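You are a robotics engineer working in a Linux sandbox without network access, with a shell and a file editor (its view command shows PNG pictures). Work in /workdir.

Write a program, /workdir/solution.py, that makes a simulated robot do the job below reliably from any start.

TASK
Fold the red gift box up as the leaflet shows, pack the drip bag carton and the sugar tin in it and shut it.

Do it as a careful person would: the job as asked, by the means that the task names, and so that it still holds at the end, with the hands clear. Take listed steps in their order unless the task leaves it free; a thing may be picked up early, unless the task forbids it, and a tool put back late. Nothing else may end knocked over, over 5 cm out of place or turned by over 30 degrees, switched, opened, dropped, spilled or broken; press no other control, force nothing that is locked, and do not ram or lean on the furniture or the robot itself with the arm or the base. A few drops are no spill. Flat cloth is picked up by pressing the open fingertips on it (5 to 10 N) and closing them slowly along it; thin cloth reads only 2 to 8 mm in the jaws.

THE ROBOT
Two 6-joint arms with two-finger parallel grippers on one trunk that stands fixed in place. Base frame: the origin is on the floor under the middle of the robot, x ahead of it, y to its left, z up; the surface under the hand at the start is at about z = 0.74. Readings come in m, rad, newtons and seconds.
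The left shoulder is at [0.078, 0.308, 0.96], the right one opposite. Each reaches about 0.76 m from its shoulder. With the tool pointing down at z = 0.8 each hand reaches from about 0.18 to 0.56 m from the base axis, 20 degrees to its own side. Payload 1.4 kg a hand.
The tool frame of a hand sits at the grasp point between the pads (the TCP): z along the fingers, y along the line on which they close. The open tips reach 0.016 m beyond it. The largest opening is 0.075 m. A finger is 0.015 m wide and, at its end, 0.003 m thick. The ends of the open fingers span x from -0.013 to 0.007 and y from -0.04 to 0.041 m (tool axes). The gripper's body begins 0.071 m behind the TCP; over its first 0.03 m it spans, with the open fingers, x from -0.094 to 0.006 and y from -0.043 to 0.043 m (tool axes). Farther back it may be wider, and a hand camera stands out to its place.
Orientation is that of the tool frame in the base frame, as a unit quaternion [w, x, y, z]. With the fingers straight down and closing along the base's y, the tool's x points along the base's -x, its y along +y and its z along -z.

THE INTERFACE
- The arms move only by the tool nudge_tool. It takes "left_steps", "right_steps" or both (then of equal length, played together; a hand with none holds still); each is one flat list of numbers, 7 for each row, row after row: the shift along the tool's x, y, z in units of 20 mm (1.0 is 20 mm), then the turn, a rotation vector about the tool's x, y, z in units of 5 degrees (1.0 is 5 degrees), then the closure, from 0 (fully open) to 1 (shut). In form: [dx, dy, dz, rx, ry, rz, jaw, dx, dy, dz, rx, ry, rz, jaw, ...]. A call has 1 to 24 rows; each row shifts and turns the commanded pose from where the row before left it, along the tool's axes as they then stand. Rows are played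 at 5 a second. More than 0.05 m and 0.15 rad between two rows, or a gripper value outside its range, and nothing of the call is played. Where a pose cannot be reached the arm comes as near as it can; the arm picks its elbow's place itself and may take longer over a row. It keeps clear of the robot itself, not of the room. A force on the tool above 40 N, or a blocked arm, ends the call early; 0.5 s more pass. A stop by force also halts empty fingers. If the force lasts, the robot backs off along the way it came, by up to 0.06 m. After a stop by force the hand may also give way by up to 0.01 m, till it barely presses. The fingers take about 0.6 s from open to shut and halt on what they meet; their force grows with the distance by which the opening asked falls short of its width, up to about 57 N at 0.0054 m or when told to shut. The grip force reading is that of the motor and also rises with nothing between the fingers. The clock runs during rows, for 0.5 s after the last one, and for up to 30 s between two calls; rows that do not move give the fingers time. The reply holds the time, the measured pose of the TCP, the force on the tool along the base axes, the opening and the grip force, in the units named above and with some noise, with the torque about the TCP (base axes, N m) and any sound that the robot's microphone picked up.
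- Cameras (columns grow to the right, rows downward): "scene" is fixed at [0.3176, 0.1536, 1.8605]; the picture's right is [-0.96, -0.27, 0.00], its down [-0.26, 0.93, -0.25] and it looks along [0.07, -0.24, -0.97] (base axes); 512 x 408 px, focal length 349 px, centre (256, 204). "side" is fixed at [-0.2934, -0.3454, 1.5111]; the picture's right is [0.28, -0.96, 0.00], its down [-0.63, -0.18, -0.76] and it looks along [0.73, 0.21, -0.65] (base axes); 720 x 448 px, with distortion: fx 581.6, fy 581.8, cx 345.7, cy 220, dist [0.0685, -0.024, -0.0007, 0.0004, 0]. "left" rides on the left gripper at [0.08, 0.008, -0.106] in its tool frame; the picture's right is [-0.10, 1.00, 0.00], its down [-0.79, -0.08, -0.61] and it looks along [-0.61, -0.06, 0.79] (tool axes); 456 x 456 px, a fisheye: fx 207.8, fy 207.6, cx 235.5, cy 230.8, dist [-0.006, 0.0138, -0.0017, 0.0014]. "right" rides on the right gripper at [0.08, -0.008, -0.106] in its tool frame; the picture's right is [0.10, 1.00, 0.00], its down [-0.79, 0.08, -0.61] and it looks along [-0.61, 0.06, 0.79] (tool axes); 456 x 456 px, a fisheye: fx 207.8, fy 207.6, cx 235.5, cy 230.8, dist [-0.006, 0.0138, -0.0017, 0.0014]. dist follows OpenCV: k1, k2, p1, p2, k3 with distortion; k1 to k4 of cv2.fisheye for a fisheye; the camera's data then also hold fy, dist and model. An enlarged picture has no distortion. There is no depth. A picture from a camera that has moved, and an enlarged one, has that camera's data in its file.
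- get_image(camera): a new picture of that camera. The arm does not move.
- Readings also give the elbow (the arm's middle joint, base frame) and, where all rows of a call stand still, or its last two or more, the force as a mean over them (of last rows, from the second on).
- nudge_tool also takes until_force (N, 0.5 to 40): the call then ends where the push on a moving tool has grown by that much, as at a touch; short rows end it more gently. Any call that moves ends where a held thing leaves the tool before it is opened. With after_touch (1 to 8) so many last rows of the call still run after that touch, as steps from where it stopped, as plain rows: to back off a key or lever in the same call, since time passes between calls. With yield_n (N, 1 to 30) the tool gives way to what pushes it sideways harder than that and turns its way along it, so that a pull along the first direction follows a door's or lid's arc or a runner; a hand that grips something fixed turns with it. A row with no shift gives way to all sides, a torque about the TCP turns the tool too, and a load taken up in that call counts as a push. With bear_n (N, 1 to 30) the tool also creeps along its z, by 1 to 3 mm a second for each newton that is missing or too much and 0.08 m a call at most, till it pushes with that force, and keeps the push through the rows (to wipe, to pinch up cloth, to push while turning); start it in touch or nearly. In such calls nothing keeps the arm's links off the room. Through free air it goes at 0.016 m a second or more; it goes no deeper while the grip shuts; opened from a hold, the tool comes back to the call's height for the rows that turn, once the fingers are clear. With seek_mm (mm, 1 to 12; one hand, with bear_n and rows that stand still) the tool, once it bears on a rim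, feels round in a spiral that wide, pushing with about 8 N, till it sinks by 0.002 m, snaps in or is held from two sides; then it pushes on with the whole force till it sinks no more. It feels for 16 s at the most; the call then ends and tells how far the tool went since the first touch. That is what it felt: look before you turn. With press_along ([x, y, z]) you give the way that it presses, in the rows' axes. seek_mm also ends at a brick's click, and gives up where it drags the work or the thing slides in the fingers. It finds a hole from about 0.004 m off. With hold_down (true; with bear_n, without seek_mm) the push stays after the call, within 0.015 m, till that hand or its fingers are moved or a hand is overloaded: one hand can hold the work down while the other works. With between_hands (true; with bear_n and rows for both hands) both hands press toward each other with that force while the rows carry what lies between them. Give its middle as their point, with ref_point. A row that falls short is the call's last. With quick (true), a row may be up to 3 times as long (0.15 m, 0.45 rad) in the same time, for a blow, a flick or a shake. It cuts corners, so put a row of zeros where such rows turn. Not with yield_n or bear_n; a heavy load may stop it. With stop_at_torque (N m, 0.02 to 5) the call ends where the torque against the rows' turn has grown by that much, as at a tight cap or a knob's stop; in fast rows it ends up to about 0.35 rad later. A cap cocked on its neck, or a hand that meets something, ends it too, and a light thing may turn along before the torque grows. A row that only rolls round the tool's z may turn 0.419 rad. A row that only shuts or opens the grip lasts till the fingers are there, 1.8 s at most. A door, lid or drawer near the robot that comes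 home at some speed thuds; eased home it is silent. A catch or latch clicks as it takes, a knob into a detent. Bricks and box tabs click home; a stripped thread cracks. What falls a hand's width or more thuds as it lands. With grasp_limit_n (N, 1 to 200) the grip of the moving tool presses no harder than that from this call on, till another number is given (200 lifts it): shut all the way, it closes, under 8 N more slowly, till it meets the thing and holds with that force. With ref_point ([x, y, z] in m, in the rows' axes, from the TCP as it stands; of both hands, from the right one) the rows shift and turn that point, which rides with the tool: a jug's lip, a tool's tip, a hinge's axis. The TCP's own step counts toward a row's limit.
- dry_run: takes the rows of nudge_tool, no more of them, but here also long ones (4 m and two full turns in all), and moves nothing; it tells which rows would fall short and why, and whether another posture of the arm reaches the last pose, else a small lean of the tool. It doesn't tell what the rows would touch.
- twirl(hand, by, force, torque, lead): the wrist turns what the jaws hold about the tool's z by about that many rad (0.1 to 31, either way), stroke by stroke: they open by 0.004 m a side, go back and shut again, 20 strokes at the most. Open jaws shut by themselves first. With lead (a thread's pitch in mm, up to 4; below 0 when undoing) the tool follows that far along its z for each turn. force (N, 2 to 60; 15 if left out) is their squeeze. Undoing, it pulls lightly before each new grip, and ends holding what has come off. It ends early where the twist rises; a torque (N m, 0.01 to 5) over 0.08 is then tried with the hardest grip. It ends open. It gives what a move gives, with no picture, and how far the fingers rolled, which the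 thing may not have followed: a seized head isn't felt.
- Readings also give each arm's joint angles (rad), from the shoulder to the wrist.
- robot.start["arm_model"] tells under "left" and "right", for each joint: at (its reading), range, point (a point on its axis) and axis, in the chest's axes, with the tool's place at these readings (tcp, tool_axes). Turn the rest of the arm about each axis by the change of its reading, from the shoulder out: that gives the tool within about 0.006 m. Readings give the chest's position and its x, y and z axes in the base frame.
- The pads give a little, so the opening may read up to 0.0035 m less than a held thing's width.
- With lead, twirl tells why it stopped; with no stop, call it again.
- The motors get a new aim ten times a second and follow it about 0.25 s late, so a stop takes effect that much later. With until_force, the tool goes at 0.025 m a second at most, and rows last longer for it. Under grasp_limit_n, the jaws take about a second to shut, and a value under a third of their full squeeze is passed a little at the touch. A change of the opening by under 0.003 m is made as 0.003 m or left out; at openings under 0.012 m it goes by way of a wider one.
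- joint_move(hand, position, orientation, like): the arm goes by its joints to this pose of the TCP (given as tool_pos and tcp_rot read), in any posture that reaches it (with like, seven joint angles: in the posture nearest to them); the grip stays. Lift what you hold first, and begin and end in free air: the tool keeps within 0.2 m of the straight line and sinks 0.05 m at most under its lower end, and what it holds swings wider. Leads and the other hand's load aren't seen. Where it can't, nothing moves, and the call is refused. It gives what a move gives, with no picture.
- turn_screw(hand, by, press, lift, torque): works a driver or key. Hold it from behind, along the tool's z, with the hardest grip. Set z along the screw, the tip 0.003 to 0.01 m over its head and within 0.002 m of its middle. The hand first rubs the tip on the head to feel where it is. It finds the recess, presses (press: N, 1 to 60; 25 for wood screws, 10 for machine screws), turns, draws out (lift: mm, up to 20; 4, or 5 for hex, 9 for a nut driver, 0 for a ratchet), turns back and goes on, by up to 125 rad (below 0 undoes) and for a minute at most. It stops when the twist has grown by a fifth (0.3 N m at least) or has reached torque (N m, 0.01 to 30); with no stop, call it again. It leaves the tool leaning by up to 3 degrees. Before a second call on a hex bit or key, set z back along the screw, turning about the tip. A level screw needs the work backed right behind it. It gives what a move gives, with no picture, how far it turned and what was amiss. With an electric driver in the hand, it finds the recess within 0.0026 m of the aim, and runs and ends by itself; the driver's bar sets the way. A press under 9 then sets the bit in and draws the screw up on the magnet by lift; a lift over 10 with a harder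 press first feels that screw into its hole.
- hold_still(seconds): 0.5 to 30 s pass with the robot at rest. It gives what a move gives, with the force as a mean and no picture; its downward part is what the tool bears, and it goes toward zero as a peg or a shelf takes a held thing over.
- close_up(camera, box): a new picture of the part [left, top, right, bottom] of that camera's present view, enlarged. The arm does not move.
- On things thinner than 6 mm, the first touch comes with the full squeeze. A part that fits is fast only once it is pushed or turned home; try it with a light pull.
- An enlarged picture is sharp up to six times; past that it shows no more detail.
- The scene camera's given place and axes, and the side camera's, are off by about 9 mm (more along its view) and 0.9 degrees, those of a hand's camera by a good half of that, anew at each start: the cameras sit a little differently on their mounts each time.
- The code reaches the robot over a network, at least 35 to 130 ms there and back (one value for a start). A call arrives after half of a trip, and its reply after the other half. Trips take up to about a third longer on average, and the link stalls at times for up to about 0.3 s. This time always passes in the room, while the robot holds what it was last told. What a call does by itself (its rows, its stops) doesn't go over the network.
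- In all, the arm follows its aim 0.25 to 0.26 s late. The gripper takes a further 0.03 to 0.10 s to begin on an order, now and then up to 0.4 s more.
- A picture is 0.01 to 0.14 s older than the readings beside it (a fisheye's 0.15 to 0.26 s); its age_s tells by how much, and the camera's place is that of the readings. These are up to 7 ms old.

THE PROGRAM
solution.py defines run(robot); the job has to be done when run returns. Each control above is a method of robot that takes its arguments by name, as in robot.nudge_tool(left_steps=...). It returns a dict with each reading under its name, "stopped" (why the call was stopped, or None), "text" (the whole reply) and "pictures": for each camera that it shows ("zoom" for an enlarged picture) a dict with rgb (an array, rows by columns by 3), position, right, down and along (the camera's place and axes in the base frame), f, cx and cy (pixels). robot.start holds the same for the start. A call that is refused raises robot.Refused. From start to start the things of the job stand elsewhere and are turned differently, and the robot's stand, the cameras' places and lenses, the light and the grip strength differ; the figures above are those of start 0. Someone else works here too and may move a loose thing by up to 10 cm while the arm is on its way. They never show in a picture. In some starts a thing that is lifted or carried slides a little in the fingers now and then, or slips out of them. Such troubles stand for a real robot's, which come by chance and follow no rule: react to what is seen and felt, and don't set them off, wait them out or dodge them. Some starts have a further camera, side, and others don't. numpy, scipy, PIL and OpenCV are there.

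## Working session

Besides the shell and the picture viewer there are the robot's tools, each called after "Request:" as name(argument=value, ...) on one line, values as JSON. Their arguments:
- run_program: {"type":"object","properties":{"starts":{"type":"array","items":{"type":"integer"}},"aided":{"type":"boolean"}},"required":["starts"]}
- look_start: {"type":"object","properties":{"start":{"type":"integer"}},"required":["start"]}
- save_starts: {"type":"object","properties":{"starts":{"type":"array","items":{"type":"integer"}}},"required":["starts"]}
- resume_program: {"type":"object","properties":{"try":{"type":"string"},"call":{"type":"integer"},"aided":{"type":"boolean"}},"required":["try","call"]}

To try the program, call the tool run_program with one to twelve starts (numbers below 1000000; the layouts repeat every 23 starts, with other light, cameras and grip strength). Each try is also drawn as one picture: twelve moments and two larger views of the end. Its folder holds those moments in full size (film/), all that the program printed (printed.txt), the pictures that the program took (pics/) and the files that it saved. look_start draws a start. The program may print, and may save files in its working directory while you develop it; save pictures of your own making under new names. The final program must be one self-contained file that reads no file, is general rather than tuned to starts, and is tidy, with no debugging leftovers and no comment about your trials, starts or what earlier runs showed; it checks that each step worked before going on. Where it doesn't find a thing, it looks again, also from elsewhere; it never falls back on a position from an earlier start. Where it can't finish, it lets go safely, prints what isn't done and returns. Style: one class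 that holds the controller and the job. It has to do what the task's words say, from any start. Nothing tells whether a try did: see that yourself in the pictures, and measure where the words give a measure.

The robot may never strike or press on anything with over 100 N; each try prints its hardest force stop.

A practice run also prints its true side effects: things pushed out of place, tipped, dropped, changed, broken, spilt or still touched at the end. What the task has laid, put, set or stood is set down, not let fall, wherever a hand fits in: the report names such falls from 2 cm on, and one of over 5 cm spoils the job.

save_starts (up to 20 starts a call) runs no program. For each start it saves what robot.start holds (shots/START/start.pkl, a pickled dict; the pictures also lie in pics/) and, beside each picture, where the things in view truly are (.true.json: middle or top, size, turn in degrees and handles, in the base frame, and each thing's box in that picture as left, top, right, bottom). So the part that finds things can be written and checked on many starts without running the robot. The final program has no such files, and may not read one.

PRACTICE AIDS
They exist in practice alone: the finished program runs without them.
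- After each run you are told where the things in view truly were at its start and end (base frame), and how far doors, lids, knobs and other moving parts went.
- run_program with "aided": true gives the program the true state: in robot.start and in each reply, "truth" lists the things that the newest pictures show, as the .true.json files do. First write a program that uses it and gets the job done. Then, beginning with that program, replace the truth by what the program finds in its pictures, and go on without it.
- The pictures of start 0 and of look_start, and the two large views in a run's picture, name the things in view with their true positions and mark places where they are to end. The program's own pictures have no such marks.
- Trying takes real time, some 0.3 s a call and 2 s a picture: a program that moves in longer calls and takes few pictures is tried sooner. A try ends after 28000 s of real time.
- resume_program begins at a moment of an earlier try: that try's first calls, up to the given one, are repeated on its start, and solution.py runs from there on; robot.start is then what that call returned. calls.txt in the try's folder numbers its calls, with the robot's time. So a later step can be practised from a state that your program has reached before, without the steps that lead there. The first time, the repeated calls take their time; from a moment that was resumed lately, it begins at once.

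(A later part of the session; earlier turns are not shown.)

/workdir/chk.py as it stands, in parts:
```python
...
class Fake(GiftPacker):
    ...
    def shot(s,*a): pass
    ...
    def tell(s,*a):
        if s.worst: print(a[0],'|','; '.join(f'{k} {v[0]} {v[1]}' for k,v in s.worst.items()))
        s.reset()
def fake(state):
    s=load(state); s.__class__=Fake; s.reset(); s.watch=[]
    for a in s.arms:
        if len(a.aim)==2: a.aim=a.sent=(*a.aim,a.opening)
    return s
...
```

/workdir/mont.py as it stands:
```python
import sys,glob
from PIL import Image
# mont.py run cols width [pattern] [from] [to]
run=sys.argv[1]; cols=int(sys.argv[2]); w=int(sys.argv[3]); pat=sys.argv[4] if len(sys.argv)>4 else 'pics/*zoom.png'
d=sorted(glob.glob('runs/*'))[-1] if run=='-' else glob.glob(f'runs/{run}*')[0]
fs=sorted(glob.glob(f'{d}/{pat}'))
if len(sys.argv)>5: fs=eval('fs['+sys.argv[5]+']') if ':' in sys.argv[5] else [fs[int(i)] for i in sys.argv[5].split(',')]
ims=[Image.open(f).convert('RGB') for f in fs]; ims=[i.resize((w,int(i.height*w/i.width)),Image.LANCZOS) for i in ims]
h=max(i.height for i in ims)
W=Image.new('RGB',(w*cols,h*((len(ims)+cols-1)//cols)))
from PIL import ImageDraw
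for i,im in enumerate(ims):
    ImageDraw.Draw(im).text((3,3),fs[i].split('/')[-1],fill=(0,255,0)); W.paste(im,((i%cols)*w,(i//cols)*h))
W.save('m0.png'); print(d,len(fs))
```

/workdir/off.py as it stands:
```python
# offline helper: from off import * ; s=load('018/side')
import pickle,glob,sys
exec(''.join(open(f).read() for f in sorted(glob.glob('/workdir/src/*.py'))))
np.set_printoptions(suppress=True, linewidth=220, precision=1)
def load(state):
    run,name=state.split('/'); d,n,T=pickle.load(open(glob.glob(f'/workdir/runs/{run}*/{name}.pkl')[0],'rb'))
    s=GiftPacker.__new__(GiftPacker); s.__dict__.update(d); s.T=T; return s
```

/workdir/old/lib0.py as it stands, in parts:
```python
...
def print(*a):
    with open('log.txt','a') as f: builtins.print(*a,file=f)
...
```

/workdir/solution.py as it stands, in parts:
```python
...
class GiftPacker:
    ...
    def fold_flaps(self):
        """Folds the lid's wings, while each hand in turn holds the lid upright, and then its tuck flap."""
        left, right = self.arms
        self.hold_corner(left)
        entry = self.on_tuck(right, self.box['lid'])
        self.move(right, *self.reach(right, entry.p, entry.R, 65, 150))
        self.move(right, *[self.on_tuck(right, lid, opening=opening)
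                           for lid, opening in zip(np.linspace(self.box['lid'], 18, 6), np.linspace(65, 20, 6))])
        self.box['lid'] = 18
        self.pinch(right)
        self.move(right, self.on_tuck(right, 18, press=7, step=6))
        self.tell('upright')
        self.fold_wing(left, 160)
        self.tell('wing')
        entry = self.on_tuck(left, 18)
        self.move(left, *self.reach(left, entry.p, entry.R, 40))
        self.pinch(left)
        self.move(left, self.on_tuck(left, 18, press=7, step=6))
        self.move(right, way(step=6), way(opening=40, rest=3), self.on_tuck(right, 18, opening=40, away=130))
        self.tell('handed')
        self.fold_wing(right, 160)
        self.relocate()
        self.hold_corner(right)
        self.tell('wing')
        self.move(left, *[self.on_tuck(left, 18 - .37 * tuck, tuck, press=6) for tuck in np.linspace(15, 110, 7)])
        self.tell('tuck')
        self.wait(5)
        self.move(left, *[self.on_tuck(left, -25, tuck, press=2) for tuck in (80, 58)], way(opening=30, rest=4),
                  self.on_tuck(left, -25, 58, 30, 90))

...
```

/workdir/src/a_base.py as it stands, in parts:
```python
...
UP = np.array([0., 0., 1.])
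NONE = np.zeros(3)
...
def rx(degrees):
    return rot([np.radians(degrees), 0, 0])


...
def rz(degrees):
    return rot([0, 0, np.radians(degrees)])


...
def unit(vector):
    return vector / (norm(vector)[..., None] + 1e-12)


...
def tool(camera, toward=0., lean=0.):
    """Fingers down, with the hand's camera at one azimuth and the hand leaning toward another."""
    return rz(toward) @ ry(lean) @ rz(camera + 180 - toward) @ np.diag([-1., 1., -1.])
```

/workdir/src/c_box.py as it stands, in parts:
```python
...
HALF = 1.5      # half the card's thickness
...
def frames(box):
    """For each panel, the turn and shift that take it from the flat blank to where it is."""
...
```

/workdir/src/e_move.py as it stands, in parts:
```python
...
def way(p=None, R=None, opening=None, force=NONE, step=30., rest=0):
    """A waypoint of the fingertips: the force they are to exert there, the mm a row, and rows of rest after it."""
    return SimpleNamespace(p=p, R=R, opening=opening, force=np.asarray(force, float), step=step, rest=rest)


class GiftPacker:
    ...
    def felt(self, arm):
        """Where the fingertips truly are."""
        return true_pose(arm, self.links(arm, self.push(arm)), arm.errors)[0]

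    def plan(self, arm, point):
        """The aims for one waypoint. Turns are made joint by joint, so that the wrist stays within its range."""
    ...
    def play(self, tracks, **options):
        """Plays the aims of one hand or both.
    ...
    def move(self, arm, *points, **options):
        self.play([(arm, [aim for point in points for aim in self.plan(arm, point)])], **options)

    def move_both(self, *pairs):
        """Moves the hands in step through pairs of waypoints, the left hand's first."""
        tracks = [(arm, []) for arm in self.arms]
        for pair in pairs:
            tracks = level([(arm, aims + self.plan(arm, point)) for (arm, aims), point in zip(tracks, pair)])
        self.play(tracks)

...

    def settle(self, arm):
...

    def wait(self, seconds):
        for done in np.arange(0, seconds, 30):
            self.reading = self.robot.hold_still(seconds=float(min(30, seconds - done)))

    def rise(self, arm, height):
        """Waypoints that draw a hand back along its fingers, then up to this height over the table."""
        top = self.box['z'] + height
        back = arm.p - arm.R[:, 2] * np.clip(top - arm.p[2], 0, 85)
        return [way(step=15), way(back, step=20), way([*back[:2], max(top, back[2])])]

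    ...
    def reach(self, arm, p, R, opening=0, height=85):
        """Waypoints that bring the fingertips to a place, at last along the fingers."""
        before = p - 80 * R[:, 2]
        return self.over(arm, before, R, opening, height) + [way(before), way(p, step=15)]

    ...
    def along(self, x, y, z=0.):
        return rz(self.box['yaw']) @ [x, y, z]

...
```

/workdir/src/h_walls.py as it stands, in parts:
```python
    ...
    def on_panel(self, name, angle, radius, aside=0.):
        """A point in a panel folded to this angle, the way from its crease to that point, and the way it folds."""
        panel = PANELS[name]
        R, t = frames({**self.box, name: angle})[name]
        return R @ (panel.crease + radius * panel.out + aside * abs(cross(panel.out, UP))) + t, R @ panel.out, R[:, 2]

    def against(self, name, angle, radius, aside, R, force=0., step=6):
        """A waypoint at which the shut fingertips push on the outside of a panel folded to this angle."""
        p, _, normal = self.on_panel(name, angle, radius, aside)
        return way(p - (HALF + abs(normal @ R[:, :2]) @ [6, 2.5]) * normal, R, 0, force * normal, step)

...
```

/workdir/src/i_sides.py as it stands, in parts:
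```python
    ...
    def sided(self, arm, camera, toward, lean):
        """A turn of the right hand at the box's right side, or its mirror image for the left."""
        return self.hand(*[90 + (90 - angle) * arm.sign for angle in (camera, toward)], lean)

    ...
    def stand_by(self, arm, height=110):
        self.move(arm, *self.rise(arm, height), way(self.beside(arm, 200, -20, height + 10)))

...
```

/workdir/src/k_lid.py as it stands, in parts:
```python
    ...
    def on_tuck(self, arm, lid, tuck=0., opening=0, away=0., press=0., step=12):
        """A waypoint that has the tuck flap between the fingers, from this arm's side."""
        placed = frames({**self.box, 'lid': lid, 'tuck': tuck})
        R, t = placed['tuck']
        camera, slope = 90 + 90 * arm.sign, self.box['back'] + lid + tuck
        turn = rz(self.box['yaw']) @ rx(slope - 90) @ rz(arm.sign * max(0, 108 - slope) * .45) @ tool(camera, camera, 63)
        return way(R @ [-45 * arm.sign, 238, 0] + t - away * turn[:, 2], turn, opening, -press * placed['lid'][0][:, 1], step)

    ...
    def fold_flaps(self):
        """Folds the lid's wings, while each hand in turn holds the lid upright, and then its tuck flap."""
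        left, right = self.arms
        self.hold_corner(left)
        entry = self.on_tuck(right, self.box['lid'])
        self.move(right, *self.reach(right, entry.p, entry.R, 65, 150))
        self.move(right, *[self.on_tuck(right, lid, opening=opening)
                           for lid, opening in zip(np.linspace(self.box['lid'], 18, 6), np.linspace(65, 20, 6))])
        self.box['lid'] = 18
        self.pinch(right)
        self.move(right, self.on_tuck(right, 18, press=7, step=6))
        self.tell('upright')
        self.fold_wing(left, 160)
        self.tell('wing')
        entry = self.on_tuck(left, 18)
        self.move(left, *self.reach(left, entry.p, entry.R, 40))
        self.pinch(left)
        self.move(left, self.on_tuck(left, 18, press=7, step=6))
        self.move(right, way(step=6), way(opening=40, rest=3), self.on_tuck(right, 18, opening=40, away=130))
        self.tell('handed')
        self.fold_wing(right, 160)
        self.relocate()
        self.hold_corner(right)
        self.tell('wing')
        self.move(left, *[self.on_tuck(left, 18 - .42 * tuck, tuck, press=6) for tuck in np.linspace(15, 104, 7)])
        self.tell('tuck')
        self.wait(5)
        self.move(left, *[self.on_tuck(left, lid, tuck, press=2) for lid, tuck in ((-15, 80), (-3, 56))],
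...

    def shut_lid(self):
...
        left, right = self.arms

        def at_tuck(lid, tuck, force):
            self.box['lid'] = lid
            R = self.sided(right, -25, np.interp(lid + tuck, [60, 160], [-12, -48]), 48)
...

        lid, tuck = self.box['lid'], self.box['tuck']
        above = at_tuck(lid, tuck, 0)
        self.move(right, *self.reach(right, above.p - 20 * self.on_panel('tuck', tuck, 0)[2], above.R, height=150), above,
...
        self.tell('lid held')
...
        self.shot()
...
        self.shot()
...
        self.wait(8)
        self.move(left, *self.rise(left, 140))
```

View /workdir/m0.png

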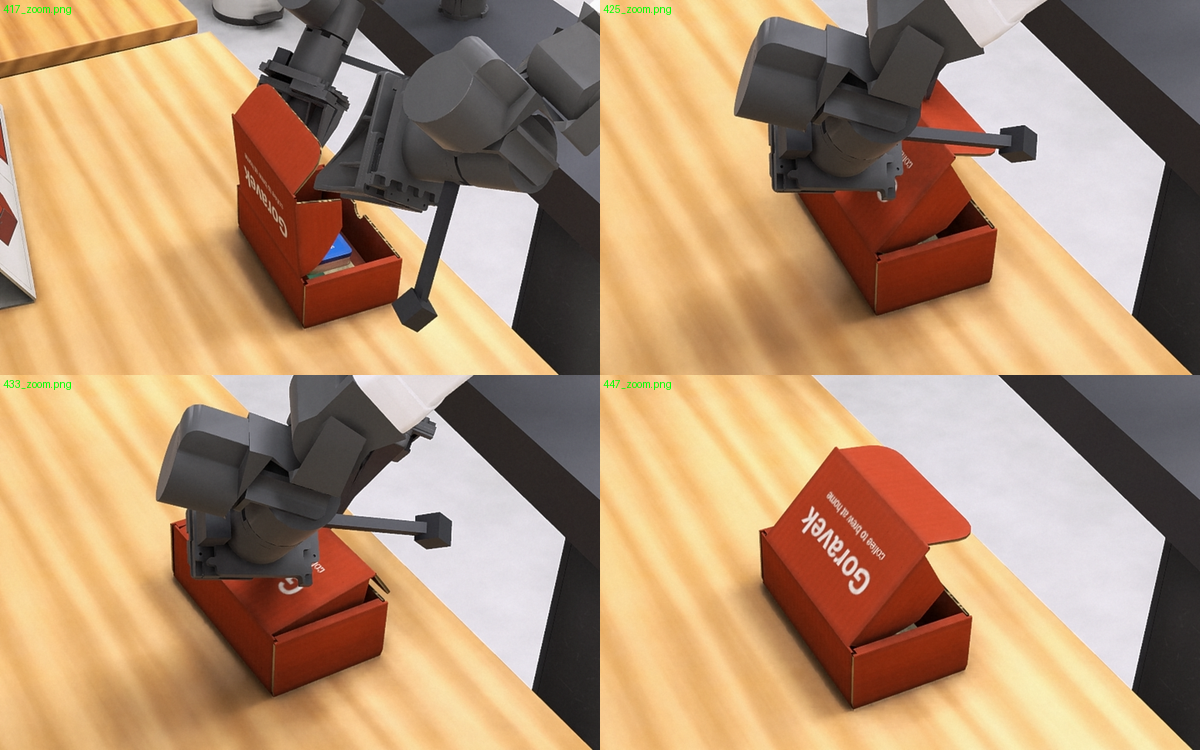

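```bash
cd /workdir
python - <<'E'
p='/workdir/src/k_lid.py'; t=open(p).read()
i=t.index("    def shut_lid")
t=t[:i]+'''    def shut_lid(self):
        """One fingertip steers the tuck flap in behind the front wall, while the other hand backs the box."""
        left, right = self.arms

        def at_tuck(lid, tuck, force):
            self.box['lid'] = lid
            R = self.sided(right, -25, np.interp(lid + tuck, [60, 160], [-12, -48]), 48)
            return self.against('tuck', tuck, 38, 0, R, force)

        lid, tuck = self.box['lid'], self.box['tuck']
        above = at_tuck(lid, tuck, 0)
        self.move(right, *self.reach(right, above.p - 20 * self.on_panel('tuck', tuck, 0)[2], above.R, height=150), above,
                  *[at_tuck(*step) for step in np.linspace((lid, tuck + 8, .5), (35, 72, 1), 6)[1:]])
        self.tell('lid held')
        behind = self.against('back', 90, 48, 0, self.sided(left, -60, 14, 48))
        self.move(left, *self.reach(left, behind.p + self.along(0, 12), behind.R, height=150))
        self.trace(left, behind, behind, behind)
        self.move(left, way(force=self.along(0, -1)))
        self.trace(right, *[at_tuck(*step) for step in (
            (35, 72, 1), (36, 84, 1.5), (38, 96, 2), (41, 106, 2.5), (45, 113, 2.5), (49, 115, 2.5), (53, 115, 2.5))])
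        self.shot()
        self.trace(right, *[at_tuck(*step) for step in ((57, 115, 2.5), (62, 113, 2.5), (67, 110, 2.5))], off=right.p-at_tuck(53,115,2.5).p)
        self.shot()
        self.move_both((way(step=4), way(step=4)), (way(left.p + self.along(0, 15), step=6), way(right.p + self.along(10, -30, 3), step=6)))
        self.stand_by(right)
        top = self.sided(left, -60, -10, 40)
        self.move(left, way(left.p + 70 * UP, top))
        for lid, force in ((52, 0), (66, 1), (74, 3), (80, 5), (86, 6), (90, 8), (90, 12)):
            self.move(left, self.against('lid', lid, 78, -5, top, force))
        self.wait(8)
        self.move(left, *self.rise(left, 140))
'''
t=t.replace("np.linspace(15, 110, 7)","np.linspace(15, 104, 7)").replace("18 - .37 * tuck","18 - .42 * tuck")
t=t.replace('''[self.on_tuck(left, -25, tuck, press=2) for tuck in (80, 58)], way(opening=30, rest=4),
                  self.on_tuck(left, -25, 58, 30, 90))''','''[self.on_tuck(left, lid, tuck, press=2) for lid, tuck in ((-15, 80), (-3, 56))],
                  way(opening=30, rest=4), self.on_tuck(left, -3, 56, 30, 90))''')
open(p,'w').write(t)
p='/workdir/src/e_move.py'; t=open(p).read()
i=t.index("    def settle"); j=t.index("    def wait")
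t=t[:i]+'''    def trace(self, arm, *points, off=NONE):
        """Goes through waypoints one by one, each set off by what the fingertips fell short of those before."""
        for point in points:
            self.move(arm, way(point.p + off, point.R, point.opening, point.force, point.step))
            off = np.clip(off + .7 * (point.p - self.felt(arm)), -14, 14)

    def settle(self, arm):
        self.trace(arm, *[way(arm.p, step=3)] * 3)

'''+t[j:]
open(p,'w').write(t)
E
cat > t.py <<'E'
from chk import *
s=fake('056/packed'); s.watch=[]; s.relocate=lambda:0
s.fold_flaps(); s.tell('flaps'); s.box.update(lid=-5,tuck=58,x=s.box['x']+12); s.box['left wing']=s.box['right wing']=92
s.stand_by(s.right); s.stand_by(s.left,200)
s.shut_lid(); s.tell('shut'); print(s.box['x'])
E
python t.py; ./mk - < main.tmp
```

```text
shut | l IK -2 [-58, 88, 150] q[0.2, 1.3, 0.3, 1.5, 0.7, -0.2]
414.33424885715436
```

Request:
resume_program(try="056_start1", call=322, aided=true)

```text
start 1: the program ran to its end; ended at 1196 s after 77 calls; force stops 0; side effects: none; picture: runs/061_start1/film.png
truly, at the start (base frame, m): red gift box middle [0.446, -0.007, 0.747], turned -59.0 degrees; drip bag carton middle [0.507, 0.315, 0.754], turned -146.0 degrees; red gift box inside top [0.45, -0.005, 0.748], turned -59.0 degrees; sugar tin middle [0.461, -0.354, 0.754], turned -160.0 degrees; red gift box left inner wall middle [0.348, 0.154, 0.747], turned to 0.0 degrees (shut 90.0, open 0.0); red gift box left wall top middle [0.365, 0.127, 0.747], turned to 0.0 degrees (shut 90.0, open 0.0)
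truly, at the end (base frame, m): red gift box middle [0.31, -0.001, 0.747], turned -70.0 degrees; drip bag carton middle [0.315, -0.002, 0.757], turned 110.0 degrees; red gift box inside top [0.313, 0.0, 0.748], turned -70.0 degrees; sugar tin middle [0.319, -0.002, 0.775], turned -71.0 degrees; red gift box left lid wing middle [0.303, 0.081, 0.854], turned to 96.7 degrees (shut 90.0, open 0.0); red gift box right lid wing middle [0.359, -0.069, 0.854], turned to 92.1 degrees (shut 90.0, open 0.0); red gift box left wall top middle [0.278, 0.083, 0.805], turned to 92.9 degrees (shut 90.0, open 0.0); red gift box right wall top middle [0.341, -0.086, 0.806], turned to 88.9 degrees (shut 90.0, open 0.0); red gift box left back ear middle [0.306, 0.094, 0.774], turned to 89.5 degrees (shut 90.0, open 0.0); red gift box left outer wall middle [0.277, 0.086, 0.776], turned to 89.5 degrees (shut 90.0, open 0.0); red gift box right outer wall middle [0.342, -0.089, 0.776], turned to 89.5 degrees (shut 90.0, open 0.0); red gift box right inner wall middle [0.34, -0.082, 0.777], turned to 90.4 degrees (shut 90.0, open 0.0); red gift box left inner wall middle [0.28, 0.08, 0.776], turned to 86.4 degrees (shut 90.0, open 0.0)
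truly, parts that move: red gift box left inner wall turns from 90 (shut) to 0 (open) degrees: 0 at the start, 0 to 86.4 on the way, 86.4 at the end; red gift box left wall top turns from 90 (shut) to 0 (open) degrees: 0 at the start, 0 to 92.9 on the way, 92.9 at the end; red gift box left lid wing turns from 90 (shut) to 0 (open) degrees: 1.2 at the start, 1.1 to 165.9 on the way, 96.7 at the end; red gift box right wall top turns from 90 (shut) to 0 (open) degrees: 88.6 at the start, 88.6 to 88.9 on the way, 88.9 at the end; red gift box left outer wall turns from 90 (shut) to 0 (open) degrees: 89.5 at the start, 89.5 to 90.4 on the way, 89.5 at the end; red gift box front wall turns from 90 (shut) to 0 (open) degrees: 89.4 at the start, 89.4 to 89.5 on the way, 89.5 at the end; red gift box lid turns from 90 (shut) to 0 (open) degrees: -36.9 at the start, -36.9 to 39.9 on the way, 8.2 at the end; red gift box tuck flap turns from 90 (shut) to 0 (open) degrees: -1.2 at the start, -1.2 to 113.2 on the way, 61.8 at the end
```

```bash
cd /workdir && ./L | sed -n '/355. wing/,$p'; python mont.py - 2 600 'pics/*zoom.png' 1:
```

```text
[355] wing 
[356] l [-45 79 158] e[5 -6 5] F[0 -1 -6] o2 dbox [0 1 0 -1 0] back=86 lid=-15 tuck=97
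[356] tuck 
[358] l [-125 10 200] e[1 -2 1] F[-1 -1 0] o30 back=89 lid=-2 tuck=56
[359] SAVED flaps t=1101 real 235 dbox [0 0 0 0 0] 
[363] r [0 -43 140] e[-4 2 3] F[1 -1 0] o0 back=91 lid=32 tuck=71
[363] lid held 
 IK MISS 366 (4, 'left', [496.0, 66.0, 898.0], [0.23, 1.24, 0.38, 1.49, 0.73, -0.23])
[366] l [0 74 48] e[4 -2 -2] F[-1 0 1] o0 
[367] l [0 62 48] e[3 -2 -3] F[-1 0 1] o0 tuck=72
[368] l [-2 63 50] e[1 -1 0] F[0 0 0] o0 
[369] l [-2 63 48] e[2 1 1] F[0 0 0] o0 
[370] l [-2 63 48] e[-1 -1 -1] F[0 -1 0] o0 
[371] r [0 -43 140] e[-3 3 3] F[1 -1 0] o0 
[372] r [2 -44 128] e[-6 2 5] F[2 0 -1] o0 lid=34 tuck=81
[373] r [5 -42 115] e[-7 3 6] F[2 0 0] o0 lid=36 tuck=95
[374] r [7 -40 104] e[-10 6 10] F[2 1 -1] o0 tuck=105
[375] r [9 -41 91] e[-12 8 16] F[1 2 -3] o0 lid=40 tuck=113
[376] r [11 -45 79] e[0 9 3] F[2 -2 2] o0 dbox [0 0 0 1 0] lid=7 tuck=63
[377] r [3 -49 80] e[3 12 3] F[2 -2 3] o0 
[379] r [3 -51 74] e[2 13 6] F[1 -1 1] o0 
[380] r [0 -57 66] e[2 12 6] F[0 0 0] o0 
[381] r [-1 -60 57] e[3 11 6] F[0 1 0] o0 
[383] l [-2 78 48] e[-1 2 2] F[0 0 0] o0 r [9 -90 60] e[0 -2 0] F[-1 2 -2] o0 
[384] r [200 -20 120] e[0 -1 -1] F[0 0 0] o0 
[385] l [-2 78 118] e[6 -2 -1] F[-1 0 1] o0 
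[386] l [-5 -2 113] e[2 5 4] F[0 -1 0] o0 dbox [1 -39 0 5 0] lid=16
[387] l [-5 -14 97] e[2 4 5] F[0 -1 -1] o0 dbox [1 -55 0 6 0] lid=18
[388] l [-5 -18 87] e[-3 1 -5] F[-1 -2 -1] o0 dbox [2 -70 0 6 0] lid=16
[389] l [-5 -21 79] e[-7 -2 -10] F[0 -1 -3] o0 dbox [2 -78 0 8 0] lid=14
[390] l [-5 -23 71] e[-15 -11 -26] F[-1 -1 1] o0 dbox [4 -90 0 11 0] 
[391] l [-5 -23 65] e[-23 -14 -33] F[-1 -1 0] o0 dbox [4 -94 0 13 0] 
[392] l [-5 -23 65] e[-39 -30 -50] F[-1 0 1] o0 dbox [4 -105 0 18 0] lid=11
[394] l [-52 -32 140] e[0 2 -1] F[0 0 0] o0 lid=8
[396] l [-450 -124 252] e[0 -2 0] F[0 0 0] o75 
[398] r [450 -157 252] e[0 -2 1] F[0 0 -1] o74 
[399] end 
runs/061_start1 4
```

View /workdir/m0.png

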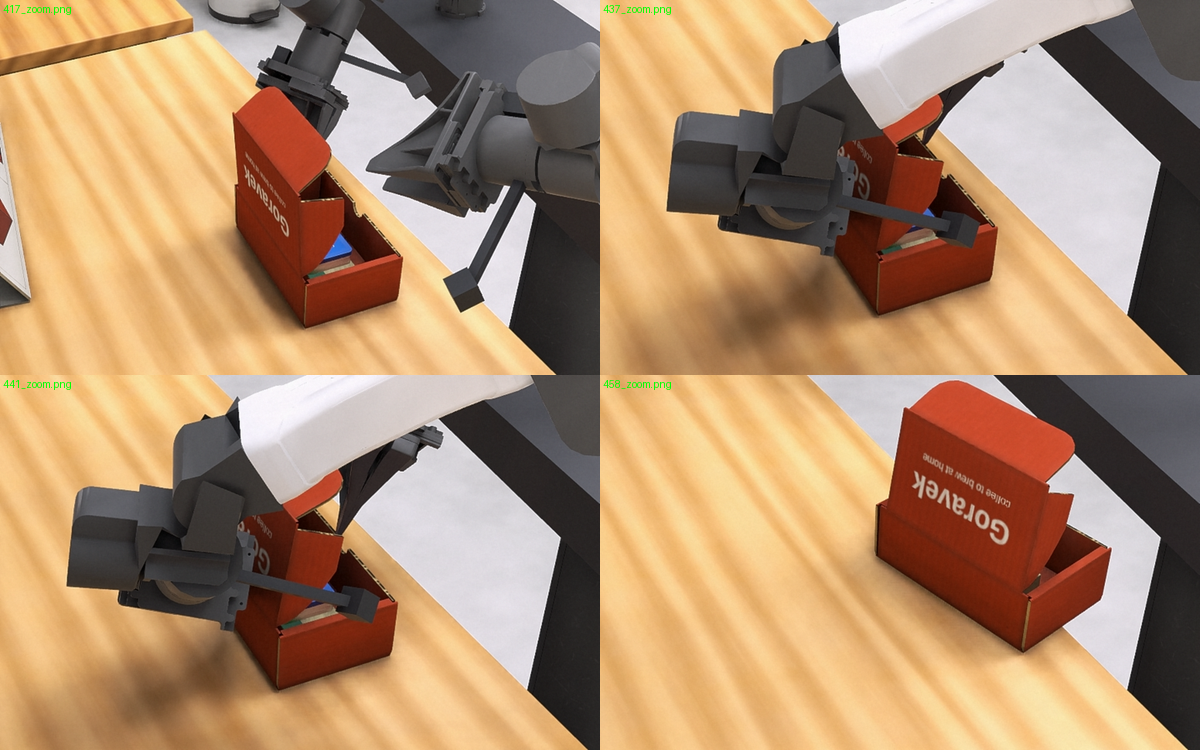

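```bash
cd /workdir
python - <<'E'
p='/workdir/src/k_lid.py'; t=open(p).read()
i=t.index("    def shut_lid")
t=t[:i]+'''    def shut_lid(self):
        """Lowers the lid under one hand while the other steers the tuck flap in behind the front wall."""
        left, right = self.arms

        def on_lid(lid, force):
            return self.against('lid', lid, 50, -8, self.sided(left, -70, 0, 42), force)

        def at_tuck(lid, tuck, force):
            self.box['lid'] = lid
            R = self.sided(right, -25, np.interp(lid + tuck, [60, 160], [-12, -48]), 48)
            return self.against('tuck', tuck, 37, 0, R, force)

        lid, tuck = self.box['lid'], self.box['tuck']
        above = at_tuck(lid, tuck, 0)
        self.move(right, *self.reach(right, above.p - 20 * self.on_panel('tuck', tuck, 0)[2], above.R, height=150), above,
                  *[at_tuck(*step) for step in np.linspace((lid, tuck + 8, .5), (35, 72, 1), 6)[1:]])
        self.tell('lid held')
        self.move(left, *self.reach(left, on_lid(20, 0).p, on_lid(20, 0).R, height=150))
        self.trace(self.arms, *[(on_lid(lid - behind, press), at_tuck(lid, tuck, force)) for lid, tuck, force, behind, press in (
            (36, 84, 1.5, 6, 0), (37, 95, 2, 4, 0), (39, 104, 2, 1, .3), (43, 111, 2, 0, 1), (49, 114, 2, 0, 1.5),
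            (55, 114, 2, 0, 2), (61, 113, 2, 0, 2), (67, 110, 2, 0, 2))])
        self.shot()
        self.move(right, way(step=4), way(right.p + self.along(10, -30, 3), step=6))
        self.stand_by(right)
        for lid, force in ((74, 3), (80, 5), (86, 6), (90, 8), (90, 12)):
            self.move(left, way(on_lid(lid, 0).p, force=-force * UP, step=6))
        self.wait(8)
        self.move(left, *self.rise(left, 140))
'''
open(p,'w').write(t)
p='/workdir/src/e_move.py'; t=open(p).read()
i=t.index("    def trace"); j=t.index("    def wait")
t=t[:i]+'''    def trace(self, arms, *steps):
        """Takes these hands through their waypoints one by one, each set off by what they fell short of those before.

        Where a hand pushes, only the shortfall along its push counts.
        """
        offs = np.zeros((len(arms), 3))
        for points in steps:
            self.play([(arm, self.plan(arm, way(point.p + off, point.R, point.opening, point.force, point.step)))
                       for arm, point, off in zip(arms, points, offs)])
            for arm, point, off in zip(arms, points, offs):
                miss, push = point.p - self.felt(arm), unit(point.force)
                off[:] = np.clip(off + .7 * (miss @ push * push if push.any() else miss), -12, 12)

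    def settle(self, arm):
        self.trace([arm], *[[way(arm.p, step=3)]] * 3)

'''+t[j:]
open(p,'w').write(t)
E
./mk - < main.tmp
```

```text
(no output)
```

Request:
resume_program(try="056_start1", call=322, aided=true)

```text
start 1: the program ran to its end; ended at 1174 s after 66 calls; force stops 0; side effects: none; picture: runs/062_start1/film.png
truly, at the start (base frame, m): red gift box middle [0.446, -0.007, 0.747], turned -59.0 degrees; drip bag carton middle [0.507, 0.315, 0.754], turned -146.0 degrees; red gift box inside top [0.45, -0.005, 0.748], turned -59.0 degrees; sugar tin middle [0.461, -0.354, 0.754], turned -160.0 degrees; red gift box left inner wall middle [0.348, 0.154, 0.747], turned to 0.0 degrees (shut 90.0, open 0.0); red gift box left wall top middle [0.365, 0.127, 0.747], turned to 0.0 degrees (shut 90.0, open 0.0)
truly, at the end (base frame, m): red gift box middle [0.357, -0.002, 0.747], turned -75.0 degrees; drip bag carton middle [0.364, -0.003, 0.757], turned 103.0 degrees; red gift box inside top [0.361, -0.001, 0.748], turned -75.0 degrees; sugar tin middle [0.367, -0.003, 0.775], turned -77.0 degrees; red gift box left lid wing middle [0.343, 0.077, 0.838], turned to 94.4 degrees (shut 90.0, open 0.0); red gift box right lid wing middle [0.383, -0.079, 0.838], turned to 91.2 degrees (shut 90.0, open 0.0); red gift box right wall top middle [0.38, -0.089, 0.806], turned to 88.6 degrees (shut 90.0, open 0.0); red gift box left wall top middle [0.335, 0.085, 0.805], turned to 92.8 degrees (shut 90.0, open 0.0); red gift box right outer wall middle [0.381, -0.093, 0.776], turned to 89.5 degrees (shut 90.0, open 0.0); red gift box left outer wall middle [0.334, 0.089, 0.776], turned to 89.5 degrees (shut 90.0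, open 0.0); red gift box left back ear middle [0.363, 0.093, 0.774], turned to 89.5 degrees (shut 90.0, open 0.0); red gift box right inner wall middle [0.379, -0.086, 0.777], turned to 90.7 degrees (shut 90.0, open 0.0); red gift box left inner wall middle [0.336, 0.082, 0.776], turned to 86.5 degrees (shut 90.0, open 0.0)
truly, parts that move: red gift box left inner wall turns from 90 (shut) to 0 (open) degrees: 0 at the start, 0 to 86.5 on the way, 86.5 at the end; red gift box left wall top turns from 90 (shut) to 0 (open) degrees: 0 at the start, 0 to 92.9 on the way, 92.8 at the end; red gift box left lid wing turns from 90 (shut) to 0 (open) degrees: 1.2 at the start, 1.1 to 161.4 on the way, 94.4 at the end; red gift box right wall top turns from 90 (shut) to 0 (open) degrees: 88.6 at the start, 88.6 to 88.7 on the way, 88.6 at the end; red gift box left outer wall turns from 90 (shut) to 0 (open) degrees: 89.5 at the start, 89.5 to 90.4 on the way, 89.5 at the end; red gift box front wall turns from 90 (shut) to 0 (open) degrees: 89.4 at the start, 89.1 to 89.5 on the way, 89.5 at the end; red gift box lid turns from 90 (shut) to 0 (open) degrees: -36.9 at the start, -36.9 to 62.1 on the way, 32.1 at the end; red gift box tuck flap turns from 90 (shut) to 0 (open) degrees: -1.2 at the start, -1.2 to 110.4 on the way, 62.6 at the end
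```

```bash
cd /workdir && ./L | sed -n '/SAVED flaps/,$p'; python mont.py - 3 500 'pics/*zoom.png' 1:
```

```text
[359] SAVED flaps t=1100 real 237 dbox [0 0 0 0 0] 
[363] r [0 -42 141] e[-4 3 4] F[1 -1 0] o0 back=91 lid=31 tuck=72
[363] lid held 
[366] l [-8 45 109] e[-1 -2 -2] F[0 0 1] o0 
[367] l [-8 36 106] e[2 -2 -1] F[0 0 1] o0 r [0 -41 131] e[-3 2 2] F[1 -1 0] o0 lid=33 tuck=84
[368] l [-9 35 106] e[3 -1 0] F[0 0 1] o0 r [0 -38 122] e[-2 3 3] F[0 1 -1] o0 tuck=94
[369] l [-10 31 103] e[3 -1 0] F[-1 -1 1] o0 r [0 -36 114] e[-3 3 5] F[0 1 -2] o0 dbox [0 1 0 0 0] lid=35 tuck=102
[370] l [-10 27 101] e[2 1 -1] F[-1 -1 0] o0 r [0 -36 104] e[-3 2 4] F[0 2 -1] o0 dbox [0 2 0 0 0] lid=40 tuck=108
[371] l [-10 23 97] e[2 3 -1] F[-1 -2 0] o0 r [0 -38 94] e[-3 -1 -1] F[1 1 0] o0 lid=46 tuck=110
[372] l [-10 18 93] e[3 7 1] F[-1 -2 -1] o0 r [0 -41 84] e[-3 -1 1] F[0 2 -1] o0 lid=49
[373] l [-10 13 86] e[3 8 2] F[-1 -2 -1] o0 r [0 -44 74] e[-2 -2 1] F[-1 3 -2] o0 lid=55 tuck=107
[374] l [-10 9 80] e[4 7 6] F[-1 -2 -2] o0 r [0 -46 64] e[-1 -2 0] F[0 2 -1] o0 lid=61
[376] r [10 -76 67] e[0 -1 -1] F[0 0 -1] o0 tuck=105
[377] r [200 -20 120] e[1 2 0] F[0 0 0] o0 
[378] l [-8 8 79] e[4 12 4] F[-1 -1 -2] o0 
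[379] l [-8 6 73] e[4 24 5] F[-1 -2 -4] o0 
[380] l [-8 5 68] e[5 29 8] F[-1 -3 -5] o0 
[381] l [-8 5 64] e[6 33 9] F[-1 -3 -7] o0 
[382] l [-8 5 64] e[-25 4 -42] F[-1 -2 -2] o0 dbox [1 -49 0 10 0] lid=32 tuck=63
[384] l [-59 5 140] e[-1 2 2] F[0 0 0] o0 dbox [6 -60 0 12 0] 
[385] l [-452 -118 252] e[-1 -1 1] F[0 0 0] o74 
[387] r [447 -166 252] e[1 -1 -1] F[0 0 1] o75 
[388] end 
runs/062_start1 3
```

View /workdir/m0.png

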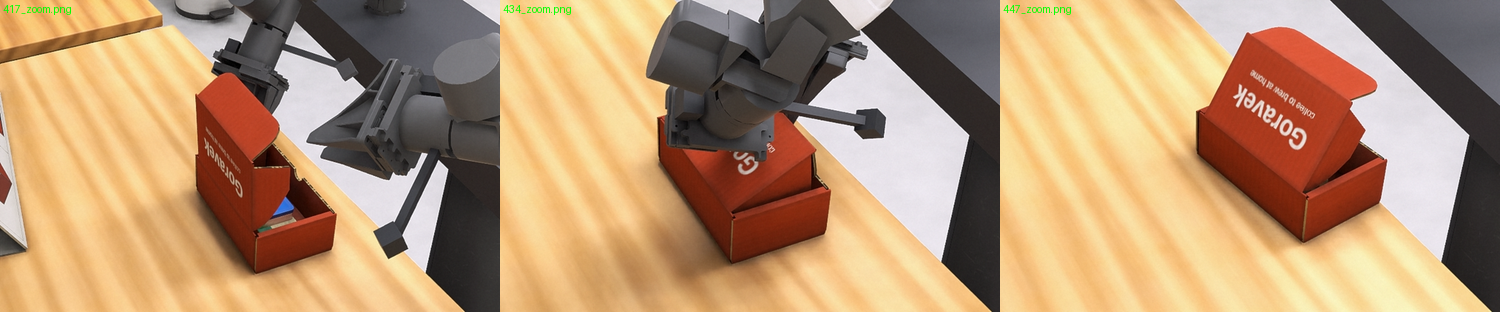

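```bash
cd /workdir
python - <<'E'
p='/workdir/src/k_lid.py'; t=open(p).read()
t=t.replace("self.against('lid', lid, 50, -8,","self.against('lid', lid, 72, -10,")
t=t.replace("(67, 110, 2, 0, 2))])","(66, 110, 2, -2, 2), (66, 110, 1, -8, 2.5))])")
t=t.replace('''        for lid, force in ((74, 3), (80, 5), (86, 6), (90, 8), (90, 12)):
            self.move(left, way(on_lid(lid, 0).p, force=-force * UP, step=6))
''','''        self.trace([left], *[[on_lid(lid, force)] for lid, force in ((76, 4), (82, 4), (87, 5), (90, 7), (90, 12))])
''')
open(p,'w').write(t)
E
python t.py; ./mk - < main.tmp
```

```text
414.33424885715436
```

Request:
resume_program(try="056_start1", call=322, aided=true)

```text
start 1: the program ran to its end; ended at 1173 s after 67 calls; force stops 0; side effects: none; picture: runs/063_start1/film.png
truly, at the start (base frame, m): red gift box middle [0.446, -0.007, 0.747], turned -59.0 degrees; drip bag carton middle [0.507, 0.315, 0.754], turned -146.0 degrees; red gift box inside top [0.45, -0.005, 0.748], turned -59.0 degrees; sugar tin middle [0.461, -0.354, 0.754], turned -160.0 degrees; red gift box left inner wall middle [0.348, 0.154, 0.747], turned to 0.0 degrees (shut 90.0, open 0.0); red gift box left wall top middle [0.365, 0.127, 0.747], turned to 0.0 degrees (shut 90.0, open 0.0)
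truly, at the end (base frame, m): red gift box middle [0.434, 0.009, 0.747], turned -84.0 degrees; drip bag carton middle [0.431, 0.007, 0.757], turned 96.0 degrees; red gift box inside top [0.438, 0.01, 0.748], turned -84.0 degrees; sugar tin middle [0.432, 0.005, 0.775], turned -84.0 degrees; red gift box left wall top middle [0.424, 0.099, 0.805], turned to 92.9 degrees (shut 90.0, open 0.0); red gift box left lid wing middle [0.423, 0.088, 0.819], turned to 95.5 degrees (shut 90.0, open 0.0)
truly, parts that move: red gift box left inner wall turns from 90 (shut) to 0 (open) degrees: 0 at the start, 0 to 86.4 on the way, 86.4 at the end; red gift box left wall top turns from 90 (shut) to 0 (open) degrees: 0 at the start, 0 to 92.9 on the way, 92.9 at the end; red gift box left lid wing turns from 90 (shut) to 0 (open) degrees: 1.2 at the start, 1.1 to 163.7 on the way, 95.5 at the end; red gift box right wall top turns from 90 (shut) to 0 (open) degrees: 88.6 at the start, 88.6 to 88.7 on the way, 88.7 at the end; red gift box left outer wall turns from 90 (shut) to 0 (open) degrees: 89.5 at the start, 89.5 to 90.4 on the way, 89.6 at the end; red gift box front wall turns from 90 (shut) to 0 (open) degrees: 89.4 at the start, 89.4 to 91.3 on the way, 90.8 at the end; red gift box lid turns from 90 (shut) to 0 (open) degrees: -36.9 at the start, -36.9 to 86.7 on the way, 53.5 at the end; red gift box tuck flap turns from 90 (shut) to 0 (open) degrees: -1.2 at the start, -1.2 to 97.3 on the way, 44.8 at the end
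```

```bash
cd /workdir && ./L | sed -n '/SAVED flaps/,$p'; python mont.py - 3 500 'pics/*zoom.png' 1:
```

```text
[359] SAVED flaps t=1099 real 223 dbox [0 0 0 0 0] 
[363] r [0 -42 141] e[-3 3 4] F[1 0 -1] o0 dbox [1 0 0 0 0] back=91 lid=32 tuck=72
[363] lid held 
[366] l [-10 38 129] e[1 -2 -1] F[0 0 0] o0 
[367] l [-10 25 125] e[2 -1 1] F[0 0 1] o0 r [0 -41 131] e[-3 3 3] F[1 0 -1] o0 lid=33 tuck=83
[368] l [-12 23 123] e[3 -1 0] F[0 0 1] o0 r [0 -38 122] e[-2 4 5] F[0 1 -2] o0 dbox [0 1 0 0 0] tuck=95
[369] l [-13 18 120] e[1 1 1] F[-1 -1 0] o0 r [0 -36 113] e[-2 3 3] F[1 0 0] o0 dbox [0 8 0 1 0] lid=39 tuck=97
[370] l [-13 11 116] e[0 2 0] F[-1 -1 -1] o0 r [0 -37 105] e[-1 0 0] F[1 1 0] o0 lid=45
[371] l [-13 5 110] e[0 -1 -1] F[-1 -2 0] o0 r [0 -38 94] e[-1 -2 -2] F[1 1 0] o0 dbox [1 10 0 1 0] lid=53 tuck=96
[372] l [-13 1 106] e[1 -3 -1] F[-1 -1 -1] o0 r [0 -41 84] e[0 -1 -1] F[0 2 0] o0 dbox [0 15 0 2 0] lid=60 tuck=89
[373] l [-13 -3 101] e[-1 -3 -2] F[0 -1 -1] o0 r [0 -44 74] e[0 1 1] F[0 2 -1] o0 dbox [0 19 0 3 0] lid=64 tuck=83
[374] l [-13 -8 94] e[0 0 0] F[0 -1 -1] o0 r [0 -48 66] e[0 2 1] F[0 1 0] o0 lid=70 tuck=78
[375] l [-13 -11 85] e[-1 0 -2] F[0 -1 -1] o0 r [0 -49 66] e[1 -1 -3] F[1 0 1] o0 lid=75 tuck=63
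[377] r [10 -79 69] e[-1 2 0] F[1 -2 2] o0 tuck=56
[378] r [200 -20 120] e[2 3 0] F[0 1 -1] o0 
[379] l [-10 -14 83] e[-4 -4 -13] F[-1 -1 0] o0 lid=84
[380] l [-10 -13 84] e[-4 -6 -14] F[-1 0 -1] o0 
[381] l [-10 -14 80] e[-4 -6 -13] F[-1 0 -2] o0 lid=85 tuck=50
[382] l [-10 -14 76] e[-5 -5 -10] F[0 0 -4] o0 tuck=45
[383] l [-10 -14 75] e[-6 -4 -9] F[0 0 -10] o0 front=91 lid=86 tuck=40
[385] l [-54 -14 140] e[-3 0 1] F[1 0 -1] o0 dbox [0 18 0 3 0] lid=54 tuck=45
[386] l [-451 -117 252] e[-4 -1 1] F[0 0 0] o74 
[388] r [448 -165 252] e[0 -2 -1] F[0 0 1] o75 
[389] end 
runs/063_start1 3
```

View /workdir/m0.png

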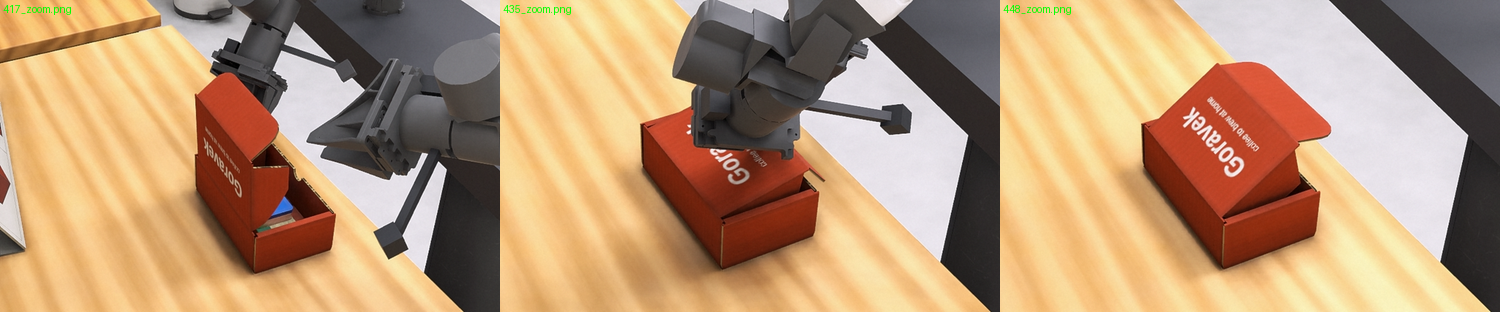

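```bash
cd /workdir
python - <<'E'
p='/workdir/src/k_lid.py'; t=open(p).read()
i=t.index("    def shut_lid")
t=t[:i]+'''    def tuck_in(self):
        """One finger steers the tuck flap in behind the front wall, while its fellow brings the lid's edge down.

        The other hand backs the box.
        """
        left, right = self.arms

        def at_tuck(lid, tuck, force, away=0.):
            R = rz(self.box['yaw']) @ rx(np.interp(lid + tuck, [60, 140], [12, 38])) @ tool(0, 0, 20)
            flap, t = frames({**self.box, 'lid': lid, 'tuck': tuck})['tuck']
            up = R[:, 1] * np.sign(R[2, 1])
            opening = 40 if lid < 38 else 3 - 36 * flap[:, 1] @ up
            return way(flap @ [0, 254, -HALF - away] + t + up * opening / 2, R, opening, self.along(0, *force), 6)

        lid, tuck = self.box['lid'], self.box['tuck']
        above = at_tuck(lid, tuck, (0, 0), 20)
        self.move(right, *self.reach(right, above.p, above.R, 40, 150), at_tuck(lid, tuck, (0, 0)),
                  *[at_tuck(*angles, (0, -1)) for angles in np.linspace((lid, tuck + 8), (35, 72), 6)[1:]])
        self.tell('lid held')
        behind = self.against('back', 90, 48, 0, self.sided(left, -70, 12, 48))
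        self.move(left, *self.reach(left, behind.p + self.along(0, 12), behind.R, height=150), behind)
        self.settle(left)
        self.move(left, way(force=self.along(0, -1)))
        self.trace([right], *[[at_tuck(lid, tuck, (force, -1))] for lid, tuck, force in (
            (36, 84, .5), (37, 96, 1), (40, 105, 1.5), (44, 111, 1.5), (49, 114, 1.5), (55, 115, 1.5), (61, 114, 1.5), (67, 111, 1.5))])
        self.shot()
        self.move_both((way(step=4), way(step=4)),
                       (way(left.p + self.along(0, 15), step=6), way(right.p - 30 * right.R[:, 2], step=6)))
        self.stand_by(left)

    def press_lid(self):
        arm, lid = self.right, self.box['lid']
        R = self.sided(arm, -25, -25, 25)
        self.move(arm, *self.reach(arm, self.against('lid', lid - 12, 85, 0, R).p, R, height=130))
        self.move(arm, *[self.against('lid', a, 85, 0, R, force) for a, force in np.linspace((lid, 0), (90, 5), 5)],
                  way(force=-14 * UP, step=6))
        self.wait(8)
        self.move(arm, *self.rise(arm, 140))
'''
open(p,'w').write(t)
E
sed -i 's/s.shut_lid(); s.tell(.shut.)/s.tuck_in(); s.tell("tuck"); s.box["lid"]=66; s.press_lid(); s.tell("shut")/' t.py; python t.py
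sed -i "s/s.shut_lid();/s.tuck_in(); s.relocate(); need(s,'lid',60,95); s.press_lid();/" main.tmp; ./mk - < main.tmp
```

```text
414.33424885715436
```

Request:
resume_program(try="056_start1", call=322, aided=true)

```text
start 1: the program ran to its end; ended at 1165 s after 66 calls; force stops 0; side effects: gift box lid is still touched; gift box flap is still touched; picture: runs/064_start1/film.png
truly, at the start (base frame, m): red gift box middle [0.446, -0.007, 0.747], turned -59.0 degrees; drip bag carton middle [0.507, 0.315, 0.754], turned -146.0 degrees; red gift box inside top [0.45, -0.005, 0.748], turned -59.0 degrees; sugar tin middle [0.461, -0.354, 0.754], turned -160.0 degrees; red gift box left inner wall middle [0.348, 0.154, 0.747], turned to 0.0 degrees (shut 90.0, open 0.0); red gift box left wall top middle [0.365, 0.127, 0.747], turned to 0.0 degrees (shut 90.0, open 0.0)
truly, at the end (base frame, m): red gift box middle [0.405, -0.002, 0.747], turned -88.0 degrees; drip bag carton middle [0.403, -0.005, 0.757], turned 92.0 degrees; red gift box inside top [0.409, -0.002, 0.748], turned -88.0 degrees; sugar tin middle [0.403, -0.006, 0.775], turned -88.0 degrees; red gift box tuck flap middle [0.356, -0.003, 0.835], turned to 95.9 degrees (shut 90.0, open 0.0); red gift box lid middle [0.412, -0.002, 0.832], turned to 58.4 degrees (shut 90.0, open 0.0); red gift box front wall middle [0.35, -0.004, 0.776], turned to 89.5 degrees (shut 90.0, open 0.0); red gift box right lid wing middle [0.403, -0.083, 0.814], turned to 93.3 degrees (shut 90.0, open 0.0); red gift box left lid wing middle [0.398, 0.078, 0.814], turned to 96.3 degrees (shut 90.0, open 0.0); red gift box right wall top middle [0.408, -0.092, 0.806], turned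 to 88.7 degrees (shut 90.0, open 0.0); red gift box left wall top middle [0.401, 0.088, 0.805], turned to 92.9 degrees (shut 90.0, open 0.0); red gift box right front ear middle [0.377, -0.093, 0.775], turned to 89.5 degrees (shut 90.0, open 0.0); red gift box right inner wall middle [0.407, -0.088, 0.777], turned to 90.6 degrees (shut 90.0, open 0.0); red gift box right outer wall middle [0.408, -0.095, 0.776], turned to 89.5 degrees (shut 90.0, open 0.0); red gift box back wall middle [0.458, 0.0, 0.776], turned to 91.3 degrees (shut 90.0, open 0.0); red gift box left inner wall middle [0.402, 0.084, 0.776], turned to 86.4 degrees (shut 90.0, open 0.0)
truly, parts that move: red gift box left inner wall turns from 90 (shut) to 0 (open) degrees: 0 at the start, 0 to 86.4 on the way, 86.4 at the end; red gift box left wall top turns from 90 (shut) to 0 (open) degrees: 0 at the start, 0 to 92.9 on the way, 92.9 at the end; red gift box left lid wing turns from 90 (shut) to 0 (open) degrees: 1.2 at the start, 1.1 to 164.5 on the way, 96.3 at the end; red gift box right wall top turns from 90 (shut) to 0 (open) degrees: 88.6 at the start, 88.6 to 88.7 on the way, 88.7 at the end; red gift box left outer wall turns from 90 (shut) to 0 (open) degrees: 89.5 at the start, 89.5 to 90.4 on the way, 89.5 at the end; red gift box front wall turns from 90 (shut) to 0 (open) degrees: 89.4 at the start, 89.4 to 89.5 on the way, 89.5 at the end; red gift box lid turns from 90 (shut) to 0 (open) degrees: -36.9 at the start, -36.9 to 64.1 on the way, 58.4 at the end; red gift box tuck flap turns from 90 (shut) to 0 (open) degrees: -1.2 at the start, -1.2 to 130 on the way, 95.9 at the end
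```

```bash
cd /workdir && ./L | sed -n '/SAVED flaps/,$p'; python mont.py - 3 500 'pics/*zoom.png' 1:
```

```text
[359] SAVED flaps t=1100 real 212 dbox [0 0 0 0 0] 
[363] r [0 -22 146] e[-1 0 2] F[-1 1 -2] o41 back=91 lid=36 tuck=68
[363] lid held 
[366] l [0 62 48] e[1 -1 -2] F[0 0 0] o0 tuck=69
[367] l [0 62 48] e[1 -1 -2] F[0 0 0] o0 
[368] l [-1 63 50] e[2 0 2] F[0 0 0] o0 
[369] l [-2 62 47] e[-1 1 -1] F[0 0 0] o0 
[370] l [-2 62 47] e[-1 -1 -3] F[0 -1 1] o0 
[371] r [0 -21 138] e[-3 -1 2] F[-1 2 -3] o41 tuck=80
[372] r [0 -18 130] e[-1 -1 4] F[-1 3 -3] o41 lid=37 tuck=94
[373] r [0 -18 120] e[-2 0 5] F[-1 4 -4] o38 lid=39 tuck=109
[374] r [0 -19 111] e[-2 0 5] F[-1 4 -5] o35 tuck=116
[375] r [0 -22 102] e[-4 4 10] F[-1 3 -4] o32 lid=42 tuck=121
 STOPPED 376 stopped in row 2 (right hand): the held thing left the tool; the commanded pose is now the measured one
[379] r [0 -26 92] e[-4 8 13] F[0 2 -4] o30 dbox [0 1 0 0 0] lid=47 tuck=126
[380] r [0 -30 82] e[-4 9 15] F[-1 3 -5] o27 lid=54 tuck=130
[381] r [0 -34 71] e[-4 7 13] F[-2 4 -6] o27 lid=64 tuck=127
 STOPPED 383 stopped in row 7 (right hand): the held thing left the tool; the commanded pose is now the measured one
[386] l [-2 77 47] e[-2 -1 -3] F[0 0 0] o0 r [10 -51 94] e[-5 1 7] F[-1 2 -3] o26 dbox [9 -11 0 0 0] lid=58 tuck=97
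[387] l [-200 -20 120] e[0 2 0] F[0 0 0] o0 dbox [9 -10 0 0 0] tuck=96
Traceback (most recent call last):
 File "solution.py", line 1251, in run
 File "solution.py", line 1260, in main
 File "solution.py", line 1255, in need
<run_path>.Trouble: lid=58.4

runs/064_start1 3
```

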